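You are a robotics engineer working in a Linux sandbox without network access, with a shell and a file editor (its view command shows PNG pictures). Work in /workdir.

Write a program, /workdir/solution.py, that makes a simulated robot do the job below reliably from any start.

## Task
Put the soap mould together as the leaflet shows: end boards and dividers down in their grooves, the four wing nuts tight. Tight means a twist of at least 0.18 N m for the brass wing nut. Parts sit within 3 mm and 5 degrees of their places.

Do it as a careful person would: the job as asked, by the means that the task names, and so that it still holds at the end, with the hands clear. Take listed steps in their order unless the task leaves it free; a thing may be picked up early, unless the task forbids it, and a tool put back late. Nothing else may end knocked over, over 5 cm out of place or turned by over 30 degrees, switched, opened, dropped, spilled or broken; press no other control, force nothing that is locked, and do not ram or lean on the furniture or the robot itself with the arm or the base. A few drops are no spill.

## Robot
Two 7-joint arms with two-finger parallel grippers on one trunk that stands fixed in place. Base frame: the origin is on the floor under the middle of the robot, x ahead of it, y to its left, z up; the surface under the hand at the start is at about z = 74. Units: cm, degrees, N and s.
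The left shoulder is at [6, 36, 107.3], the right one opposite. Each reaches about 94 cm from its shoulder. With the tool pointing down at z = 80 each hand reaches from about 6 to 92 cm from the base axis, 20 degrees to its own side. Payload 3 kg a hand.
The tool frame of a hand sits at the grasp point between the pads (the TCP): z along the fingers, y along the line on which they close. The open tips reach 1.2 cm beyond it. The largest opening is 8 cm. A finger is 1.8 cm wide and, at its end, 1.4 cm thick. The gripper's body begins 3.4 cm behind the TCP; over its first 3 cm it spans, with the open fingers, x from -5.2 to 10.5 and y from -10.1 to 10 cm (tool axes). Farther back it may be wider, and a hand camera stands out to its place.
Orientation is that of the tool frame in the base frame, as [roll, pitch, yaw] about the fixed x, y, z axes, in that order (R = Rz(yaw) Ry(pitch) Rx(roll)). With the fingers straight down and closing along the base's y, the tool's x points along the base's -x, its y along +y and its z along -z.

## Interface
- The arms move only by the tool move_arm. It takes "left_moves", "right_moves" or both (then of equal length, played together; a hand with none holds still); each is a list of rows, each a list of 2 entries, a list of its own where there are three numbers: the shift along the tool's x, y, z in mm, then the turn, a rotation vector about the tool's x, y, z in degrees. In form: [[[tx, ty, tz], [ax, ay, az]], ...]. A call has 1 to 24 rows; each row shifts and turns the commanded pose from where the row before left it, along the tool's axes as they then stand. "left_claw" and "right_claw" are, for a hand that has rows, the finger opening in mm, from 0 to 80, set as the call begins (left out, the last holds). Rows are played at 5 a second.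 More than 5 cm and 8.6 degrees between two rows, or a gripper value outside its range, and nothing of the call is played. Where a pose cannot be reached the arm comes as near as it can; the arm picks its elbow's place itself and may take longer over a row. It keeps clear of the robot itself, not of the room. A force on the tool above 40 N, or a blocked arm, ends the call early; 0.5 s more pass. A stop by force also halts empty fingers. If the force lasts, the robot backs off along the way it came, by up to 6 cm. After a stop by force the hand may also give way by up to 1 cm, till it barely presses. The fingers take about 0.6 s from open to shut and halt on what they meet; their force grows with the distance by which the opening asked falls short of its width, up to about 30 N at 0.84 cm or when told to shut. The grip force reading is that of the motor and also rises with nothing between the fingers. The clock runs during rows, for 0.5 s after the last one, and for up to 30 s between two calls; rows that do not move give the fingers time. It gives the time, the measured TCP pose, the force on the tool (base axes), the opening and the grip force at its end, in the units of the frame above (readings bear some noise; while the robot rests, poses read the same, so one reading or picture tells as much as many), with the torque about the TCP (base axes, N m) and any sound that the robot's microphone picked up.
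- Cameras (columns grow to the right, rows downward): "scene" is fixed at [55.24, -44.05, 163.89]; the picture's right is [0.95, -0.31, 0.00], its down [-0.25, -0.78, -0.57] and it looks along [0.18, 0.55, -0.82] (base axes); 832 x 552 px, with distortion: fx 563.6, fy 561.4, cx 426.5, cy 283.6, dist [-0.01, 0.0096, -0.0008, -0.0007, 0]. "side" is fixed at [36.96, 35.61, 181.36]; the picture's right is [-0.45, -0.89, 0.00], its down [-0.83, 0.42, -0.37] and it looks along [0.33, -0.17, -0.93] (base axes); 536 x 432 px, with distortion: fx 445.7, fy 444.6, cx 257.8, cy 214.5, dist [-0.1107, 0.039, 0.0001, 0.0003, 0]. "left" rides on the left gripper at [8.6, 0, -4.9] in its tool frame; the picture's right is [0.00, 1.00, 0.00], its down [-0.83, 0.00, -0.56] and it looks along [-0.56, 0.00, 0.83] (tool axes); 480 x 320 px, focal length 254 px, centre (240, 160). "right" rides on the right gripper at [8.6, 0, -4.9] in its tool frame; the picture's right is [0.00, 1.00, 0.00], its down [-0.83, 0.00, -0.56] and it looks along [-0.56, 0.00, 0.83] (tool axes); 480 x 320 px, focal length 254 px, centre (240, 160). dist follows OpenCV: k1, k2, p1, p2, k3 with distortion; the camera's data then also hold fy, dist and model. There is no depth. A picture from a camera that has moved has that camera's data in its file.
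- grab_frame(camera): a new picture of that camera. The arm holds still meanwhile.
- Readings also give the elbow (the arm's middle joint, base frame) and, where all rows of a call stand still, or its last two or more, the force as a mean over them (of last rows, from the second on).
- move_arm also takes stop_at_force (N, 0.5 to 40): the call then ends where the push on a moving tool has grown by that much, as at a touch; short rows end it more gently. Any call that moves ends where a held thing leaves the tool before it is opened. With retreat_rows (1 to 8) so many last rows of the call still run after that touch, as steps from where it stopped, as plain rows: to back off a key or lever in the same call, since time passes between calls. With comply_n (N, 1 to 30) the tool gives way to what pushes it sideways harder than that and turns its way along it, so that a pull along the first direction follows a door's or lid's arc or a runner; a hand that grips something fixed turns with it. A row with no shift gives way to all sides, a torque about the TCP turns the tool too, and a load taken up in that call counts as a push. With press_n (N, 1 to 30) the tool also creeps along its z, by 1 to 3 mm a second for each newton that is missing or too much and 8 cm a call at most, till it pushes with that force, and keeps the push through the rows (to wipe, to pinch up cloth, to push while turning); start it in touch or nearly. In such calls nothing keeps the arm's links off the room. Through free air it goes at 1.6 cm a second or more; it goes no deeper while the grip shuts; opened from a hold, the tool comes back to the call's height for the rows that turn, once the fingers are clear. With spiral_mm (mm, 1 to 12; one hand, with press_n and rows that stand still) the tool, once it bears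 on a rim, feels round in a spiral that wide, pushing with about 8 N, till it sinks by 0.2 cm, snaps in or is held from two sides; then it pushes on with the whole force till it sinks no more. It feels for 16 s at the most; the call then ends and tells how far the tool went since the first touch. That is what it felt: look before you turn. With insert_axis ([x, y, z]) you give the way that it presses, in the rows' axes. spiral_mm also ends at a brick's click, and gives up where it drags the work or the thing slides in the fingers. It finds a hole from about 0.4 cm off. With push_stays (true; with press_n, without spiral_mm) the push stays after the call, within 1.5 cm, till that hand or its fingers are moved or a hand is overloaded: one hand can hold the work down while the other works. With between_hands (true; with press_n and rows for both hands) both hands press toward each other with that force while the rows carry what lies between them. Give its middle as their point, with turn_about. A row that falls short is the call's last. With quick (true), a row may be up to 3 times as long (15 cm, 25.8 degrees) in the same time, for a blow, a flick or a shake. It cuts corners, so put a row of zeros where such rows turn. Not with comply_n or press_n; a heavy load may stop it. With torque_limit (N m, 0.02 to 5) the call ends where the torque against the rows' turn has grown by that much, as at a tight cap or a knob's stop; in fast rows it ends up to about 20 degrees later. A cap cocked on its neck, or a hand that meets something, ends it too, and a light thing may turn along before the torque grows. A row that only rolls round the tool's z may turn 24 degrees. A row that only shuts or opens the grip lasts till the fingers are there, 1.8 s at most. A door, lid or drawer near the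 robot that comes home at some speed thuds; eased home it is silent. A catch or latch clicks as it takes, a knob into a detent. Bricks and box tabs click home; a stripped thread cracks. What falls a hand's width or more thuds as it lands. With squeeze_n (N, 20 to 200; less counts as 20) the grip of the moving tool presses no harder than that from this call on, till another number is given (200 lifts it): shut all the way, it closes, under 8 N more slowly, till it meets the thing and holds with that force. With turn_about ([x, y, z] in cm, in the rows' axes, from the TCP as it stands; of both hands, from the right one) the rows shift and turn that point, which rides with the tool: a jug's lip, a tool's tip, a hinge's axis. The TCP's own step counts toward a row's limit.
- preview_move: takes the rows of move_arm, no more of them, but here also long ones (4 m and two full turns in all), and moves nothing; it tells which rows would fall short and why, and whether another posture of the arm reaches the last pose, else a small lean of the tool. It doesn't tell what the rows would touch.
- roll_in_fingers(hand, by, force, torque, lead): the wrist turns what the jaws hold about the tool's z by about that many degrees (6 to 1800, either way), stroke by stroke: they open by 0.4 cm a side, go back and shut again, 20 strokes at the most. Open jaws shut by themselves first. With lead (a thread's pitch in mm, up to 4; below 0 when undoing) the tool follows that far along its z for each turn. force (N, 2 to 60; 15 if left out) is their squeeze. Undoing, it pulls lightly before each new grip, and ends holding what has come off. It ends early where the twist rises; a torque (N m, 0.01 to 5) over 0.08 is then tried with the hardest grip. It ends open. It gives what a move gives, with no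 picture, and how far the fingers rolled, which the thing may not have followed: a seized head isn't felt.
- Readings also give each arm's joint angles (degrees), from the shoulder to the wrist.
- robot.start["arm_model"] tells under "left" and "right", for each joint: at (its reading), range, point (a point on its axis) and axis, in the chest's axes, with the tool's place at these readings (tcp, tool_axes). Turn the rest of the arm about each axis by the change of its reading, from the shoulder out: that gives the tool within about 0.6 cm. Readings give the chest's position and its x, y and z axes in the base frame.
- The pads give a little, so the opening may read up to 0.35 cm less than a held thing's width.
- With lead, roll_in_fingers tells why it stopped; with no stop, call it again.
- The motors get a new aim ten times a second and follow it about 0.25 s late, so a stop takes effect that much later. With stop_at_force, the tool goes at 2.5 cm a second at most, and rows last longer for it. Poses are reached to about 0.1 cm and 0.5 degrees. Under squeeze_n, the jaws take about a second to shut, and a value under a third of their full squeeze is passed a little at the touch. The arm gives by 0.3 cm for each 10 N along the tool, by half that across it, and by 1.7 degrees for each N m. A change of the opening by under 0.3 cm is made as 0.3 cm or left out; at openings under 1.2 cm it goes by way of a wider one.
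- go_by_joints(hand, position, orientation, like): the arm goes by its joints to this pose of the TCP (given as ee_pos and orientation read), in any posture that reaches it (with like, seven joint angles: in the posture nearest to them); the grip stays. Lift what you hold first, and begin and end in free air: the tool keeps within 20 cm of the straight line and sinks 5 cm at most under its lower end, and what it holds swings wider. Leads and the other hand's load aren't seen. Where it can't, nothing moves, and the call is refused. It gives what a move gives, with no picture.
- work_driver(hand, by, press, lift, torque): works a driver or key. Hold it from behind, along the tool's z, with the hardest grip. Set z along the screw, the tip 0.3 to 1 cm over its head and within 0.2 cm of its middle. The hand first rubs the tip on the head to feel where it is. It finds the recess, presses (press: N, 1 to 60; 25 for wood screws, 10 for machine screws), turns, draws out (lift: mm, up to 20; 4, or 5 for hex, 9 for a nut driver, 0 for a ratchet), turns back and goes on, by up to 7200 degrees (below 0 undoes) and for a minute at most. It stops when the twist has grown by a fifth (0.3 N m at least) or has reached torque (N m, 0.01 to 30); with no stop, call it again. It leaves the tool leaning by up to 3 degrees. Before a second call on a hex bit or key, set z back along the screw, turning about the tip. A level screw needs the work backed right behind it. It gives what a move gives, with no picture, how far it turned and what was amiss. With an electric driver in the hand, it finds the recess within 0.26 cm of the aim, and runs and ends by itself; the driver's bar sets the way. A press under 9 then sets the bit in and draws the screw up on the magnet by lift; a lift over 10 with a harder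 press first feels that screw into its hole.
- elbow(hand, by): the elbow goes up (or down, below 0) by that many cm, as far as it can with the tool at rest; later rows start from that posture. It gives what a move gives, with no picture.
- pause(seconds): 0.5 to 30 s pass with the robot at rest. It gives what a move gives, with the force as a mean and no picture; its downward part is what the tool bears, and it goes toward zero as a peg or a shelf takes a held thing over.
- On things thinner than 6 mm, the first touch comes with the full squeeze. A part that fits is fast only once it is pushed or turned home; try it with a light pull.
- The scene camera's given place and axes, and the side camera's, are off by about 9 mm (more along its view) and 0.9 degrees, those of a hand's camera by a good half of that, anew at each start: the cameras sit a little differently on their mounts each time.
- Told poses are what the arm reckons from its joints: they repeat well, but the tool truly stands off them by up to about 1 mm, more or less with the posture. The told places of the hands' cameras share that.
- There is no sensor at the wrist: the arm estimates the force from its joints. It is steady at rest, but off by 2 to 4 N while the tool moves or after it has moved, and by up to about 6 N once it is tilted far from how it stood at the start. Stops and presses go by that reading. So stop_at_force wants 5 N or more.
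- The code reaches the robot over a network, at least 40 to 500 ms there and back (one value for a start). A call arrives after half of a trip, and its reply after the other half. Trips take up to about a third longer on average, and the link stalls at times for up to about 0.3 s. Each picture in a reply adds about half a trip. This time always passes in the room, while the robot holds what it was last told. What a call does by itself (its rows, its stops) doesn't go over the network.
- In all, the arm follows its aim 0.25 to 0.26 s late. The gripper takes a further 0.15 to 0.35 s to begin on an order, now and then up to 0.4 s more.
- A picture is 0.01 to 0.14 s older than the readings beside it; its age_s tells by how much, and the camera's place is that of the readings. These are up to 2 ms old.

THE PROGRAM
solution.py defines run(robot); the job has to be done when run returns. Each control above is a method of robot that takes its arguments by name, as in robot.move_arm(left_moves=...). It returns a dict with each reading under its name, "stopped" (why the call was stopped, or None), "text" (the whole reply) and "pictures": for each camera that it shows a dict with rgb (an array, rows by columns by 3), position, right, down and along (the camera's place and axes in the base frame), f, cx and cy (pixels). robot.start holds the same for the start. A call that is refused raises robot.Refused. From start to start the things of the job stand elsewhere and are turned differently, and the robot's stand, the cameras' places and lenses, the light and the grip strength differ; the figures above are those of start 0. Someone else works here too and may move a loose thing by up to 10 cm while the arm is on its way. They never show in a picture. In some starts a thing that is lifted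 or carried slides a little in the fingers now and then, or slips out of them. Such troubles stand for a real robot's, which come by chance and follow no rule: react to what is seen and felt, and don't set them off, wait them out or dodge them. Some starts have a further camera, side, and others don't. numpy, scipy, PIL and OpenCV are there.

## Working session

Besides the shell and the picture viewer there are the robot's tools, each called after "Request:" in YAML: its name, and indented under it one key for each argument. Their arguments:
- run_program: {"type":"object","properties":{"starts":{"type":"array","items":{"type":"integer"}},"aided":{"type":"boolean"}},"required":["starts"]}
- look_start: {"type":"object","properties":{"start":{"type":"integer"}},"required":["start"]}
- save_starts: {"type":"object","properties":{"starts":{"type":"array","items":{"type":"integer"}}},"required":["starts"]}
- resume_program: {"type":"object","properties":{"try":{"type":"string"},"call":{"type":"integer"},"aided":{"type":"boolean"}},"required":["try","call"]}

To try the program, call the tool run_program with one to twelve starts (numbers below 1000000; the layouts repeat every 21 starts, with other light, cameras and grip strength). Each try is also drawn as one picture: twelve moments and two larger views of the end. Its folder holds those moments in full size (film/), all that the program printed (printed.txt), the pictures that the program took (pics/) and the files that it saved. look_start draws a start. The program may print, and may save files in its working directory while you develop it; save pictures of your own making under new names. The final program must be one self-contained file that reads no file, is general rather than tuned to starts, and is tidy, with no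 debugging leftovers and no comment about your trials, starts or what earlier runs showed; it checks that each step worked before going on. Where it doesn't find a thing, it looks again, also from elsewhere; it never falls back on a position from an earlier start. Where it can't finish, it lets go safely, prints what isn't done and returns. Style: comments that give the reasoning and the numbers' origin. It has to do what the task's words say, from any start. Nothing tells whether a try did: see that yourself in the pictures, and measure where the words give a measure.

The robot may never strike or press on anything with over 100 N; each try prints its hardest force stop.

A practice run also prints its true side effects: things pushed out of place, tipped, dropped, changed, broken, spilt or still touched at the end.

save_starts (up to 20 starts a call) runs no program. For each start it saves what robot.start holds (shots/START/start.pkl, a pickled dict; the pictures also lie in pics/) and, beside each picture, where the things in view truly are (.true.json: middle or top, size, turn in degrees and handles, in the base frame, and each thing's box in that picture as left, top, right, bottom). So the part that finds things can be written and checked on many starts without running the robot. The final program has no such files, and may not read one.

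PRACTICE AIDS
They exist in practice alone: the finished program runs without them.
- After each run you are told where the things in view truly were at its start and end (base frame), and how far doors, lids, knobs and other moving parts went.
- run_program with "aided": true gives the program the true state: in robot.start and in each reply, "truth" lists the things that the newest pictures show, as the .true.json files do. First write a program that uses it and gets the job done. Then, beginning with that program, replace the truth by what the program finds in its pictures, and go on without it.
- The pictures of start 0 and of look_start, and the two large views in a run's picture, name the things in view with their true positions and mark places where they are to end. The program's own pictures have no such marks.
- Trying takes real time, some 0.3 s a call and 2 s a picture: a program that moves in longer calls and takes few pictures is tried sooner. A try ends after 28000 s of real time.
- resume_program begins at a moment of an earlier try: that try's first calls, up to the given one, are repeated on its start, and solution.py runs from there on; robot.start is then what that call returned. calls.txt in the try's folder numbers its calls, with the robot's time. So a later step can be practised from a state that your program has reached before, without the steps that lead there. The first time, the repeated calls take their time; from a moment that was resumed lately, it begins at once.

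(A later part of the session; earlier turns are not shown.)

```bash
cd /workdir; ls; wc -l src/*.py; cat dev/build.sh; cat dev/x2.py
```

```text
__pycache__
dev
m049.png
m050.png
m051.png
pics
runs
shots
solution.py
src
start0
   218 src/a_core.py
   157 src/b_arm.py
   189 src/c_view.py
   168 src/d_shapes.py
   220 src/e_find.py
   291 src/f_bench.py
   178 src/g_plan.py
   262 src/h_job.py
   673 src/i_job.py
  2356 total
#!/bin/bash
# build.sh main.py : dev build; prints go to log.txt in the run folder
cd /workdir; cat src/*.py dev/harness.py $1 > solution.py; python3 -m py_compile solution.py
def run(robot):
    job=begin(robot)
    try: job.finish()
    except Exception: print(traceback.format_exc()[-500:])
```

```bash
cd /workdir; cat src/f_bench.py
```

```text
# ---------------------------------------------------------------- what stands where
# The share of met edges is 0.8 or more for a part that is there, and mostly under 0.5 for a wrong guess.
FOUND = 0.62
# Less will do for a part that turns out to be just where it was; an empty place gives under 0.3.
STILL_THERE = 0.45
HALF_TURN = Pose.flat(0, 0, 0, 180)
PARTS = {BASE: 1, BLOCK: 1, SIDE: 2, END: 2, DIVIDER: 4, NUT: 4}
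STUDS = np.array([[x, y, STUD_HEIGHT] for x in (-STUD_X, STUD_X) for y in (-STUD_Y, STUD_Y)])


def standing(x, y, yaw):
    return Pose.flat(x, y, TABLE, yaw)


def resting(shape, xy, R, level=TABLE):
    """The pose, turned by R, at which a shape's middle is over xy and its lowest point at that level."""
    lowest = (np.concatenate(shape.corners) @ R[2]).min()
    return Pose(np.append(xy - (R @ shape.middle)[:2], level - lowest), R)


def upside_down(shape):
    return Pose([0, 0, shape.high[2]], turn([0, 180, 0]))


def side_seat(k):
    """In the base's frame; the grooves face inward."""
    return Pose.flat(0, (-STUD_Y, STUD_Y)[k], BASE_SIZE[2], 180 * k)


def board_seat(k):
    return Pose([GROOVE_X[k], 0, BASE_SIZE[2]])


def nut_seats(k):
    """A nut may point any way on its stud, and be up to 7 mm short of the rim."""
    return [Pose.flat(*STUDS[k, :2], RIM - TABLE + 0.2, yaw) for yaw in range(0, 180, 15)]


def slot(k):
    return Pose([SLOT_X[k], 0, SLOT_FLOOR])


def circle_points(radius):
    return np.insert(circle(0, 0, radius), 2, 0, axis=1)


class Bench:
    """The table and the things on it."""

    def __init__(self):
        self.coarse, self.fine = Grid(0.5), Grid(0.2)
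        self.things = []
        self.front = self.right = self.left = self.backdrop = None

    def all(self, shape):
        return [thing for thing in self.things if thing.shape is shape]

    def loose(self, shape):
        return [thing for thing in self.all(shape) if thing.seat is None]

    def seated(self, shape):
        return {thing.seat: thing for thing in self.all(shape) if thing.seat is not None}

    def missing(self, shape):
        return PARTS[shape] - len(self.all(shape))

    def at(self, pose):
        return any(np.linalg.norm(thing.pose.p - pose.p) < 1.5 for thing in self.things)

    @property
    def base(self):
        return next(iter(self.all(BASE)), None)

    @property
    def block(self):
        return next(iter(self.all(BLOCK)), None)

    @property
    def state(self):
        """The base's x, y and yaw."""
        return np.append(self.base.pose.p[:2], self.base.pose.yaw)

    @property
    def skyline(self):
        """The top of the tallest thing in the work area, which as a rule is a divider in the mould."""
        return max([TAB_TOP] + [solid[:, 2].max() for thing in self.scene() for solid in thing.solids()])

    def scene(self, holder=None):
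        return [t for t in self.things if t.holder in (None, holder)]

    def mould(self):
        """The base and what has been put on it."""
        return [self.base] + [t for t in self.things if t.seat is not None]

    def rack(self):
        """The block and the boards that are still in it."""
        return self.all(BLOCK) + [t for t in self.things if t.racked]

    def inside(self, xy):
        """How far a place lies inside the table's edges."""
        x, y = xy[..., 0], xy[..., 1]
        return np.minimum.reduce([x - self.front, y - self.right, self.left - y])

    def find_table(self, views):
        """Its edges, where the grey top gives way to the orange floor, and the things along its back."""
        grid = self.fine
        filled = evidence(views, 'filled', TABLE, grid)
        xs, ys = grid.xy[:, 0, 0], grid.xy[0, :, 1]
        bare_rows = np.median(filled[:, np.abs(ys - 5) < 45], axis=1) < -0.5
        self.front = xs[bare_rows.argmax()]
        strip = filled[(xs > self.front + 3) & (xs < self.front + 18)]
        bare_columns = ndimage.binary_opening(np.percentile(strip, 30, axis=0) < -0.8, np.ones(10))
        self.right, self.left = ys[bare_columns][[0, -1]]
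        # The leaflet leans back by 30 degrees from its white lower edge; the job's parts end at about x = 90.
        white = ndimage.binary_opening(evidence(views, 'board top', TABLE, grid) > 0, np.ones((3, 30)))
        behind = np.maximum.accumulate(white & (grid.xy[..., 0] > 88), axis=0)
        behind = ndimage.binary_dilation(behind, np.ones((5, 15))) | (grid.xy[..., 0] > 106)
        self.backdrop = TABLE + np.minimum(behind * 1.5 + behind.cumsum(0) * grid.cell / np.tan(np.radians(30)), 28)

    def places(self, views, material, z, shape, place, yaws, count):
        """Where a shape may be, going by where its material shows at height z."""
        grid = self.coarse if shape.high[0] > 10 else self.fine
        seen = evidence(views, material, z, grid, self.scene())
        # A side may stand out over the table's edge; the yellow tape along that edge would pass for brass.
        seen = np.where(self.inside(grid.xy) > {SIDE: -3.0, NUT: 2.8}.get(shape, 0.0), seen, np.float32(0))
        found = candidates(shape.corners, place, seen, grid, 1.0 if shape is NUT else 1.5, yaws, count)
        return [pose for score, pose in found if score > 0.25]

    def add(self, shape, poses, views, freedom=STANDING, reaches=SEARCHING, others=(), least=FOUND):
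        """Takes the guess that fits the views best as a new thing, if any fits and one is missing."""
        if not self.missing(shape):
            return None
        things = [Thing(shape, pose) for pose in poses]
        shares = [fit([thing], views, self.scene() + list(others), freedom, reaches) for thing in things]
        # A guess may have been drawn to a thing that is known already.
        shares *= np.array([all(np.linalg.norm(t.middle - new.middle) > 1.5 for t in self.things) for new in things])
        best = things[np.argmax(shares)]
        print('  add', shape.name, best.middle, np.round(shares, 2))  # DEV
        if max(shares) < least:
            return None
        self.things.append(best)
        return best

    def locate_mould(self, views, mould):
        """Moves the base, and what was on it when last seen, to where the views show it, the same way round."""
        base = mould[0]
        last = base.pose

        def guesses():
            # Its long edges are met anywhere along its length, and a fit draws it in from 1.5 cm only.
            yield [last @ Pose([x, 0, 0]) for x in (0, 3, -3) if last]
            for z in (TABLE + 1, RIM - 2):
                yield self.places(views, 'filled', z, BASE, standing, np.arange(0, 180, 2), 3)
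        parts = [(thing.shape, last.inverse() @ thing.pose) for thing in mould[1:]]
        # A side may have got on to its studs unnoticed.
        builds = [parts] + [parts + [(SIDE, side_seat(k))] for k in (0, 1) if last and len(parts) < 2]
        for poses in guesses():
            poses = [pose @ HALF_TURN if last and abs(wrap(pose.yaw - last.yaw)) > 90 else pose for pose in poses]
            groups = [[Thing(BASE, pose)] + [Thing(shape, pose @ place) for shape, place in build]
                      for pose in poses for build in builds]
            shares = [fit(group, views, self.things, reaches=SEARCHING) for group in groups]
            print('  base', [(g[0].pose.p - last.p)[:2].round(1).tolist() for g in groups[::len(builds)] if last], np.round(shares, 2))  # DEV
            if max(shares, default=0) > FOUND:
                base.pose = last or Pose()
                return place_together(mould, groups[np.argmax(shares)][0].pose)
        raise Failed('the base was not found')

    def follow_mould(self, views, holder):
        """Finds the mould again while a hand holds a part."""
        known, mould = self.things, self.mould()
        self.things = [thing for thing in known if thing.holder == holder]
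        try:
            self.locate_mould(views, mould)
        finally:
            self.things = known

    def find_block(self, views, last):
        """The light tops of its boards give it away; with few of them left, its own outline does."""
        def boards(pose):
            return [Thing(shape, pose @ slot(k)) for k, shape in enumerate(BOARDS)]

        def guesses():
            yield from [last] if last else []
            seen = evidence(views, 'board top', TABLE + SLOT_FLOOR + END_SIZE[2], self.fine, self.scene())
            seen[self.inside(self.fine.xy) <= 0] = 0
            solids = [board.solids()[0] for board in boards(Pose())]
            yield from (pose for _, pose in candidates(solids, standing, seen, self.fine, 1.5, np.arange(0, 180, 3), 3))
            yield from self.places(views, 'filled', TABLE + 1.5, BLOCK, standing, np.arange(0, 180, 2), 5)
        for pose in guesses():
            if block := self.add(BLOCK, [pose], views, others=boards(pose)):
                every = boards(block.pose)
                for board in every:
                    others = [b for b in every if b is not board and not self.at(b.pose)]
                    if found := self.add(board.shape, [board.pose], views, IN_SLOT, SEARCHING[1:], others):
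                        found.racked = True
                return

    def find_seated(self, views, shape, seats, before):
        """Parts of this shape in their seats, which are given by their numbers in the base's frame.

        `before` is what was on the base when it was last seen.
        """
        others = [thing for thing in before if shape is SIDE and thing.shape is not SIDE]
        for k, poses in seats.items():
            least = STILL_THERE if any(thing.shape is shape and thing.seat == k for thing in before) else FOUND
            self.add(shape, [self.base.pose @ pose for pose in poses], views, SEATED, SEARCHING[2:], others, least)
            for thing in self.loose(shape):
                if self.sits(thing, k):
                    thing.seat = k

    def sits(self, thing, k, within=0.28):
        """Whether a part is down in that seat; the task allows 3 mm. A nut need only be on its stud."""
        place = self.base.pose.inverse() @ thing.pose
        if thing.shape is NUT:
            return np.linalg.norm(place.p[:2] - STUDS[k, :2]) < 0.4 and place.lean < 8
        seat = side_seat(k) if thing.shape is SIDE else board_seat(k)
        return np.linalg.norm(place.p - seat.p) < within and place.lean < 2.5

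    def find_all(self, views):
        """Works out afresh where every part is, whatever has happened to it."""
        mould, last_block = self.mould() if self.base else [Thing(BASE, None)], self.block and self.block.pose
        known, self.things = self.things, []
        if self.front is None:
            self.find_table(views)
        try:
            self.locate_mould(views, mould)
        except Failed:
            self.things = known
            raise
        self.things, pose = mould[:1], mould[0].pose
        rim = np.linspace([-11, -0.3, SIDE_SIZE[2]], [11, -0.3, SIDE_SIZE[2]], 12)
        seats = {k: [side_seat(k)] for k in (0, 1) if coverage(views, 'beech top', (pose @ side_seat(k))(rim)) > 0.5}
        self.find_seated(views, SIDE, seats, mould[1:])
        framed = len(self.mould()) == 3
        grooves = {shape: {k: [board_seat(k)] for k in range(6) if framed and BOARDS[k] is shape}
                   for shape in (DIVIDER, END)}
        for shape, seats in grooves.items():
            self.find_seated(views, shape, seats, mould[1:])
        if framed:
            brass = [coverage(views, 'brass', pose(stud + circle_points(0.6))) for stud in STUDS]
            self.find_seated(views, NUT, {k: nut_seats(k) for k in range(4) if brass[k] > 0.2}, mould[1:])
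        self.find_block(views, last_block)
        if self.missing(SIDE):
            yaws = np.arange(0, 180, 1.5)
            for pose in self.places(views, 'beech top', TABLE + SIDE_SIZE[2], SIDE, standing, yaws, 4):
                # One that fits less well may rest on something, and is left to the wider search.
                self.add(SIDE, [pose, pose @ HALF_TURN], views, least=0.75)
        lost = [thing.pose.R for thing in known if thing.shape is SIDE and not self.at(thing.pose)]
        while self.missing(SIDE) and (side := self.find_fallen(views, SIDE)):
            # Its top looks like its bottom, so it is taken to have turned the lesser way as it fell.
            if lost and side.pose.lean > 45:
                ways = side.pose, side.pose @ upside_down(SIDE)
                side.pose = max(ways, key=lambda way: max(np.sum(way.R * R) for R in lost))
        self.find_nuts(views)
        for shape, seats in grooves.items():
            while self.missing(shape) and self.find_fallen(views, shape):
                # It may have hidden one that is in its grooves.
                self.find_seated(views, shape, seats, mould[1:])

    def find_fallen(self, views, shape):
        """A side or board that lies or leans anyhow, on the table or on the other things."""
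        def known_ground(points):
            backdrop = self.backdrop[tuple(np.moveaxis(self.fine.cells(points), -1, 0))]
            return (self.inside(points) > 0) & (backdrop < TABLE + 0.1)
        grid = self.coarse
        points = np.stack([grid.points(TABLE + z) for z in np.arange(-0.3, 30 if shape is SIDE else 16, grid.cell)], 2)
        votes = unexplained(views, shape, self.scene(), points, known_ground)
        votes[~known_ground(points) | (points[..., 2] < TABLE)] = -2
        poses = plate_poses(shape, votes, points[0, 0, 0], grid.cell)
        # Two sides that touch make one lump of votes, so each way to rest near the best guess is tried too.
        for pose in poses[:1] if shape is SIDE else ():
            along = Pose.flat(*pose(SIDE.middle), pose.yaw)
            poses += [resting(SIDE, along([0, beside, 0])[:2], along.R @ turn([roll, 0, 0]))
                      for beside in np.linspace(-3, 3, 5) for roll in range(-60, 91, 30)]
        # Only a divider has a top, and only a side has two different faces.
        poses = [pose @ upside_down(shape) if shape is not DIVIDER and pose.lean > 90 else pose for pose in poses]
        poses += [pose @ HALF_TURN for pose in poses if shape is SIDE]
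        # Grooves that face the table lie in the dark, and a third of the side's edges with them.
        return poses and self.add(shape, poses, views, ANYHOW, least=STILL_THERE if shape is SIDE else FOUND)

    def find_nuts(self, views, rests=NUT_RESTS):
        def guesses():
            yield from self.places(views, 'brass', TABLE + 0.6, NUT, lying_nut, np.arange(0, 360, 12), 8)
            yield from self.places(views, 'brass', TABLE + 1.0, NUT, standing, np.arange(0, 180, 12), 8)
        for pose in guesses() if self.missing(NUT) else ():
            x, y, _ = Thing(NUT, pose).middle
            self.add(NUT, [lying_nut(x, y, pose.yaw, rest) for rest in rests] + [standing(x, y, pose.yaw)], views)
            if not self.missing(NUT):
                break
```

```bash
cd /workdir; cat src/i_job.py | sed -n 1,340p
```

```text
# ---------------------------------------------------------------- the job
# x, y, z, yaw and tilt of the views. They differ in place, height and yaw, as the calibration needs.
SURVEY = {
    'left': [(60, 14, 108, 0, 8), (64, 36, 110, 0, 8), (60, 58, 108, 0, 8), (70, 50, 104, -90, 15),
             (68, 34, 102, -160, 20), (66, 26, 92, -160, 10), (66, 26, 92, -45, 0), (68, 24, 92, 70, 0),
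             (68, 24, 103, 70, 10)],
    'right': [(62, -38, 108, 0, 8), (62, -14, 108, 0, 8), (68, -30, 104, 90, 15), (68, -14, 102, 170, 20),
              (66, -10, 92, 170, 10), (66, -10, 92, 60, 0), (68, -14, 92, -55, 0), (68, -16, 103, -55, 10)],
}
TILTS = (0, 5, -5, 10, -10, 15, 20, 25, 30, 35, 40)
# The ways by which a part may be slid over the table.
SHIFTS = np.r_[circle_points(5.0), circle_points(10.0), circle_points(15.0)]


def top_grips(shape):
    """Grips on the top of a standing part, the least leaning first."""
    # An end board is held high so that the fingers' links pass the divider next to it.
    depth, yaw, width, play = {SIDE: (0.7, 0, SIDE_SIZE[1], 0.6), END: (0.2, 90, END_SIZE[0], 0.35),
                               DIVIDER: (0.6, 90, DIVIDER_SIZE[0], 0.6), NUT: (0.25, 90, NUT_SPAN, 0.5)}[shape]
    return [Grip(Pose([0, 0, shape.high[2] - depth], down(yaw + flip, tilt)), width, play)
            for tilt in TILTS for flip in (0, 180)]


# A lying nut is stood up by turning it about its wing tips. So near the table the hand can lean from
# 34 degrees toward its camera to 56 away from it. That leaves 24 of the nut's 114 degrees, and
# from up to 35 it tips onto its face by itself.
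NUT_PICK_TILT, NUT_PLACE_TILT = -34.0, 56.0


def lying_grip(nut, yaw, tilt):
    """A grip on a nut that lies like this: across its wing tips near yaw 90 or 270, else on its body."""
    R, askew = down(nut.yaw + yaw, tilt), abs(wrap(yaw, 180))
    if askew > 76:
        return Grip(nut.inverse() @ skimming(nut(WING_TIP), R), NUT_SPAN, 0.5)
    if askew + abs(tilt) / 2 <= 30 and nut.lean < 150:
        # A finger that went between the wings would wedge there, so it passes just over them, 9 mm up.
        tool = skimming(np.append(nut([0, 0, 0.5])[:2], TABLE + 1.2), R, TABLE + 0.8)
    else:
        tool = skimming(nut([0, 0, 1.0]), R)
    # The pads may land on the wings or on the body, so the width is not known.
    return Grip(nut.inverse() @ tool, 2.0, 1.3 if askew else 0.7, spread=1.9)


def side_grips(pose):
    """Grips near the middle of a side that lies or stands like this, from its top or from a flank."""
    _, width, height = SIDE_SIZE
    faces = (0, height, width), (90, width, height), (270, width, height)
    # At greater tilts the hand's body would meet the side.
    grips = [Grip(Pose(SIDE.middle, turn([roll, 0, 0])) @ Pose([x, 0, size / 2 - depth], down(flip, tilt)), across)
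             for depth in (0.7, 0.0) for x in (0, 2.5, -2.5, 5, -5) for tilt in (0, 30, 20, -20) for flip in (0, 180)
             for roll, size, across in faces]
    return [grip for grip in grips if np.linalg.norm((pose @ grip.pose).tool_lean) < 72]


def board_grips(board):
    """Grips on a board that lies or leans anyhow: on its faces, or on two of its edges."""
    shape, pose = board.shape, board.pose
    thickness, _, height = shape.high - shape.low
    # Its whole width would leave the fingers no play, so across it only a divider's tab is held.
    # Between the pads that tab reads 3 mm narrower than other things of its width.
    spans = [(0, thickness)] + [(1, TAB_WIDTH - 0.3)] * (shape is DIVIDER) + [(2, height)]
    grips = []
    for tilt, (axis, width), side in itertools.product((0, -20, 20, -30, 30, 40, 50), spans, (1, -1)):
        closing = side * pose.R[:, axis]
        if abs(closing[2]) > 0.7:
            continue
        ahead = unit(closing[2] * closing - UP)
        R = np.c_[np.cross(closing, ahead), closing, ahead] @ turn([0, tilt, 0])
        if axis == 0:
            # The TCP goes 6 mm past the first edge that it meets, on a line through the middle or beside it.
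            starts = [board.middle + R @ [beside, 0, -9] for beside in (0, 1.2, -1.2, 2.4, -2.4)]
            tools = [Pose(start + (cast(start, R.T[2:], [(shape, pose)])[0][0] + 0.6) * R[:, 2], R) for start in starts]
        elif axis == 2 or R[:, 2] @ pose.R[:, 2] < 0.1:
            point = board.middle if axis == 2 else pose([0, 0, height - TAB_HEIGHT / 2])
            # The fingers go down past it if there is room, else to just over what it lies on.
            levels = {max(TABLE, point[2] - thickness / 2 - below) for below in (0.7, 0.0, -0.1)}
            tools = [skimming(point, R, level) for level in sorted(levels)]
        else:
            tools = []
        grips += [Grip(pose.inverse() @ tool, width, 0.7) for tool in tools]
    return grips


class Job(Hands):
    def __init__(self, robot):
        super().__init__(robot)
        self.tight = set()

    def survey(self, aside):
        """Finds all parts from the views of both hands, taken that much farther to the left."""
        views = []
        for arm in self.arms[::-1]:
            self.use(arm)
            own = []
            for x, y, z, yaw, tilt in SURVEY[arm.name]:
                arm.travel(Pose([x, y + aside, max(z, self.bench.skyline + 6)], down(yaw, tilt)), claw=8.0)
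                own.append(arm.look())
            if not arm.camera.seated and arm.camera.calibrate(own) < 100:
                raise Failed(f'the {arm.name} camera could not be calibrated')
            views += own
        self.bench.find_all(views)
        self.tight &= set(self.bench.seated(NUT))

    def finish(self):
        """Looks and works in turn, till a look finds nothing left to do or ten rounds bring no gain."""
        idle, best = 0, 0
        while idle < 10:
            try:
                # What was missed may show from elsewhere.
                self.survey((0, 5, -5)[idle % 3])
                if not self.left_to_do():
                    break
                self.work()
            except (Failed, self.left.robot.Refused) as reason:
                print(f'Looking again: {reason}.')
                self.let_go()
            done = sum(thing.seat is not None for thing in self.bench.things) + len(self.tight)
            idle, best = (0, done) if done > best else (idle + 1, best)
        for arm in self.arms:
            arm.park()
        print(f'Not done: {self.left_to_do()}.' if self.left_to_do() else 'The mould is together.')

    def left_to_do(self):
        counts = {f'{shape.name}(s) not in place': PARTS[shape] - len(self.bench.seated(shape))
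                  for shape in (SIDE, END, DIVIDER)}
        counts['wing nut(s) not tight'] = PARTS[NUT] - len(self.tight)
        return ', '.join(f'{count} {what}' for what, count in counts.items() if count)

    def work(self):
        """The leaflet's steps in their order."""
        self.mount_sides()
        self.insert_boards(END)
        self.insert_boards(DIVIDER)
        self.fit_nuts()

    def need(self, shape):
        loose = self.bench.loose(shape)
        if not loose:
            raise Failed(f'a {shape.name} was not found')
        return loose

    # ------------------------------------------------------------ the base
    def bring_base_near(self, shape):
        """Slides the base till the hands reach the places for these parts; True if anything was moved.

        The sides stand on the left, the boards on the right, and the nuts lie mostly on the left.
        """
        bench = self.bench
        sides = [(self.left, side_seat(k).p) for k in (0, 1)]
        boards = [(self.right, board_seat(k).p) for k in (0, 5)]
        studs = [(self.left, stud) for stud in STUDS]
        task = {SIDE: sides + boards, NUT: studs}.get(shape, boards)
        for moves in range(9):
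            route = BaseRoute(bench, self.arms)
            # The first side makes a firm handle to steer by, so its seat alone has to be reached.
            handle = bool(bench.seated(SIDE))
            if not handle:
                task = [max(sides, key=lambda pair: spare_reach(bench.state, [pair]))]
            if spare_reach(bench.state, task) > (0.0 if handle else 1.0):
                return moves > 0
            wishes = [(200, lambda states: spare_reach(states, task)), (60, lambda states: spare_reach(states, studs))]
            self.move_base(*(handle and route.steered(wishes) or self.plan_drag(route, task)))
        raise Failed('the base could not be brought within reach')

    def move_base(self, arm, grip, states):
        """Follows a route, unless a nut has to be put aside first; True if it did."""
        if self.clear_way(states):
            return False
        self.slide(arm, self.bench.mould(), grip, [standing(*state) for state in states])
        # It slips along its length, and from close by one groove looks like the next.
        self.find_mould(arm)
        return True

    def make_room(self, thing, grips):
        """Slides the mould out of the way of a hand that is to take a thing; returns its route."""
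        bench = self.bench
        relief = Relief(bench, bench.mould() + [thing])
        for strained, grip, arm in itertools.product((False, True), grips, self.arms):
            pose = thing.pose @ grip.pose
            if self.can_come_down(arm, relief, [pose], grip.opening, strained)[0]:
                joints, _ = arm.kinematics.solve([pose])
                points = np.r_[pose(hand_points(grip.opening)), arm.kinematics.forearm(joints)[0]]
                for _ in range(5):
                    route = BaseRoute(bench, self.arms)
                    plan = route.steered([(200, lambda states: route.spare_room(states, points))])
                    if not plan or route.spare_room(plan[2][-1], points) < 0:
                        break
                    if self.move_base(*plan):
                        return plan[2]
        raise Failed(f'no hand can take the {thing.shape.name}')

    def plan_drag(self, route, task):
        relief, sides = Relief(self.bench, [self.bench.base]), self.bench.seated(SIDE)
        for stud, states in route.dragged(task):
            grips = [Grip(Pose(stud - 0.6 * UP, down(yaw, tilt)), 2 * STUD_RADIUS, 0.7)
                     for tilt in (0, 15, 30) for yaw in range(0, 360, 30) if int(stud[1] > 0) not in sides]
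            for grip, arm in itertools.product(grips, self.arms):
                poses = [standing(*state) @ grip.pose for state in states[::4]]
                if self.can_come_down(arm, relief, poses, grip.opening).all():
                    return arm, grip, states
        raise Failed('no hand can move the base')

    def clear_way(self, states):
        """Puts aside a nut that the base would run into or end beside; False if no hand can take such a nut."""
        for nut in self.bench.loose(NUT):
            distances = base_distance(states, nut.middle)
            if (distances.min() < 3.0 or distances[-1] < 6.0) and self.move_nut(nut, states):
                return True
        return False

    def find_mould(self, arm):
        """Looks for the mould from higher up, with or without a load in the hand."""
        views, middle = [], self.bench.base.pose.p
        for swing in (-40, 0, 40):
            bearing = heading(middle - arm.kinematics.shoulder)
            # With the TCP 4 cm short of it, the camera has the mould in its picture ahead of the fingers.
            place = middle + turn([0, 0, bearing + swing]) @ [-4, 0, 0]
            place = np.clip(place, [self.bench.front + 7, -40, 0], [70, 40, 0])
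            arm.travel(Pose(place + 97 * UP, turn([0, 0, bearing + swing - arm.aim.tool_yaw]) @ arm.aim.R))
            views.append(arm.look())
        self.bench.follow_mould(views, arm.name)

    def over_mould(self, arm, seat):
        """Carries the load to a pose in the base's frame, following the mould if someone has moved it."""
        for _ in range(3):
            goal = self.bench.base.pose @ seat @ arm.load.pose.inverse()
            if not arm.kinematics.reaches(goal):
                raise Failed('the mould is out of reach')
            arm.travel(goal)
            if self.sees(arm, self.bench.mould()):
                return
            self.find_mould(arm)
        raise Failed('the mould keeps moving')

    # ------------------------------------------------------------ sides and boards
    def mount_sides(self):
        bench = self.bench
        for _ in range(16):
            if len(bench.seated(SIDE)) == 2:
                return
            # One that has fallen over, or on to something, is first stood on the table again.
            fallen = [side for side in bench.loose(SIDE) if side.pose.lean > 6 or side.pose.p[2] > TABLE + 1]
            if any(self.right_side(side) for side in fallen):
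                continue
            # If no hand can do that, mounting the other side may make room.
            loose = [side for side in self.need(SIDE) if side not in fallen]
            if not loose:
                raise Failed('no hand can stand the side up')
            self.bring_base_near(SIDE)
            # The nearer seat is filled first, and the side nearer to the base is taken first.
            free = sorted({0, 1} - set(bench.seated(SIDE)),
                          key=lambda k: -spare_reach(bench.state, [(self.left, side_seat(k).p)]))
            loose.sort(key=lambda side: base_distance(bench.state, side.middle))
            plans = {(side, k): self.choose(side, top_grips(SIDE), [bench.base.pose @ side_seat(k)], self.arms)
                     for side in loose for k in free}

            def lean(pair):
                return plans[pair][1].lean if plans[pair] else 99
            # Which side goes where decides how far the hand has to lean.
            pairings = [list(zip(sides, free)) for sides in itertools.permutations(loose)]
            side, k = min(min(pairings, key=lambda pairs: sum(map(lean, pairs))), key=lean)
            if not plans[side, k]:
                far = self.left.kinematics.radius(side.middle) > Kinematics.UPRIGHT_REACH
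                if not (far and self.fetch_side(side, top_grips(SIDE)) or self.right_side(side)):
                    raise Failed('no hand can bring the side to its place')
                continue
            arm, grip, _ = plans[side, k]
            self.take(arm, side, grip)
            self.insert(arm, k, side_seat(k), STUD_TOP - FLOOR, lambda view: bench.base.pose @ side_seat(k))
        raise Failed('the sides are not both on')

    def right_side(self, side):
        """Takes a side one step nearer to standing where the left hand can take it; False if no hand can."""
        relief, fallen = Relief(self.bench, [side]), side.pose.lean > 6
        grips = side_grips(side.pose) if fallen else top_grips(SIDE)
        places = [place for hand in self.arms for place in self.spots(side, hand, 300)]
        places.sort(key=lambda place: np.linalg.norm(place.p - side.middle))
        goals = self.with_room(relief, [place.raised(TABLE) for place in places])
        # Its seat may want it either way round.
        for grip in top_grips(SIDE)[:2]:
            goals = list(itertools.compress(goals, self.can_grip(self.left, relief, SIDE, goals, grip)))
        arm = self.carry(side, [grip for grip in grips if grip.lean < 45], goals)
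        if not arm and side.on_end:
            # Its top and its bottom are alike.
            side.pose = side.pose @ upside_down(SIDE)
            grips = side_grips(side.pose)
            arm = self.carry(side, [grip for grip in grips if grip.lean < 45], goals)
        arm = arm or fallen and (self.up_end(side, places[:900]) or self.lay_side(side, places))
        if not arm:
            hemmed_in = fallen and not side.on_end and not self.choose(side, grips, [side.pose], self.arms)
            return (self.clear_way(np.array([[*side.middle[:2], side.pose.yaw]])) or self.fetch_side(side, grips)
                    or hemmed_in and self.draw_out(side, grips))
        # Which face has the grooves may only show now.
        view, turned = arm.look(), Thing(SIDE, side.pose @ HALF_TURN)
        others = [thing for thing in self.bench.scene() if thing is not side]
        side.pose = max(side, turned, key=lambda guess: fit([guess], [view], others)).pose
        self.relook(arm, [side], view=view)
        return True

    def with_room(self, relief, poses):
        """Those poses of a side that keep it 2 cm from other things and from the table's edges."""
        rims = [pose(SIDE.points) for pose in poses]
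        return [pose for pose, rim in zip(poses, rims)
                if min(relief.at(relief.room, rim).min(), self.bench.inside(rim).min()) > 2]

    def up_end(self, side, places):
        """Near the table a hand cannot roll a side about its length. On its end, the fingers can go round it."""
        relief, ways = Relief(self.bench, [side]), []
        for angle in 90, -90:
            rest = resting(SIDE, np.zeros(2), turn([0, angle, 0]))
            goals = [place @ rest for place in places]
            # The next grip has to be one on its top.
            tops = [grip for grip in side_grips(rest) if grip.lean < 35][:2]
            able = [self.can_grip(arm, relief, SIDE, goals, grip) for arm in self.arms for grip in tops]
            ways.append((rest, list(itertools.compress(goals, np.any(able, 0)))))
        for grip, (rest, goals) in itertools.product(side_grips(side.pose), ways):
            if np.linalg.norm((rest @ grip.pose).tool_lean) < 72 and (arm := self.carry(side, [grip], goals)):
                return arm
        return None

    def lay_side(self, side, places):
        """Lays a side on its flank where a hand has room to lean, as it must to stand it on its end."""
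        relief = Relief(self.bench, [side])
        rest = resting(SIDE, np.zeros(2), turn([np.copysign(90, side.pose.R[2, 1]), 0, 0]))
        goals = self.with_room(relief, [place @ rest for place in places])
        goals = [goal for goal in goals if not goal.near(side.pose, 3.0, 25.0)]
        leaning = [grip for grip in side_grips(rest) if 25 < np.linalg.norm((rest @ grip.pose).tool_lean) < 35][:2]
        able = np.any([self.can_grip(arm, relief, SIDE, goals, grip) for arm in self.arms for grip in leaning], 0)
        return self.carry(side, side_grips(side.pose), list(itertools.compress(goals, able)))

    def fetch_side(self, side, grips):
        """Slides a side nearer, if need be by one end; False if the hand cannot."""
        grips = [Grip(grip.pose.shifted([x - grip.pose.p[0], 0, 0]), grip.width)
                 for grip in grips for x in (0, 6, -6, 11, -11)]
        radius = self.left.kinematics.radius
        return self.fetch(side, grips, [self.left], radius(side.middle) - radius(side.middle + SHIFTS))

    def fetch(self, thing, grips, arms, gains):
```

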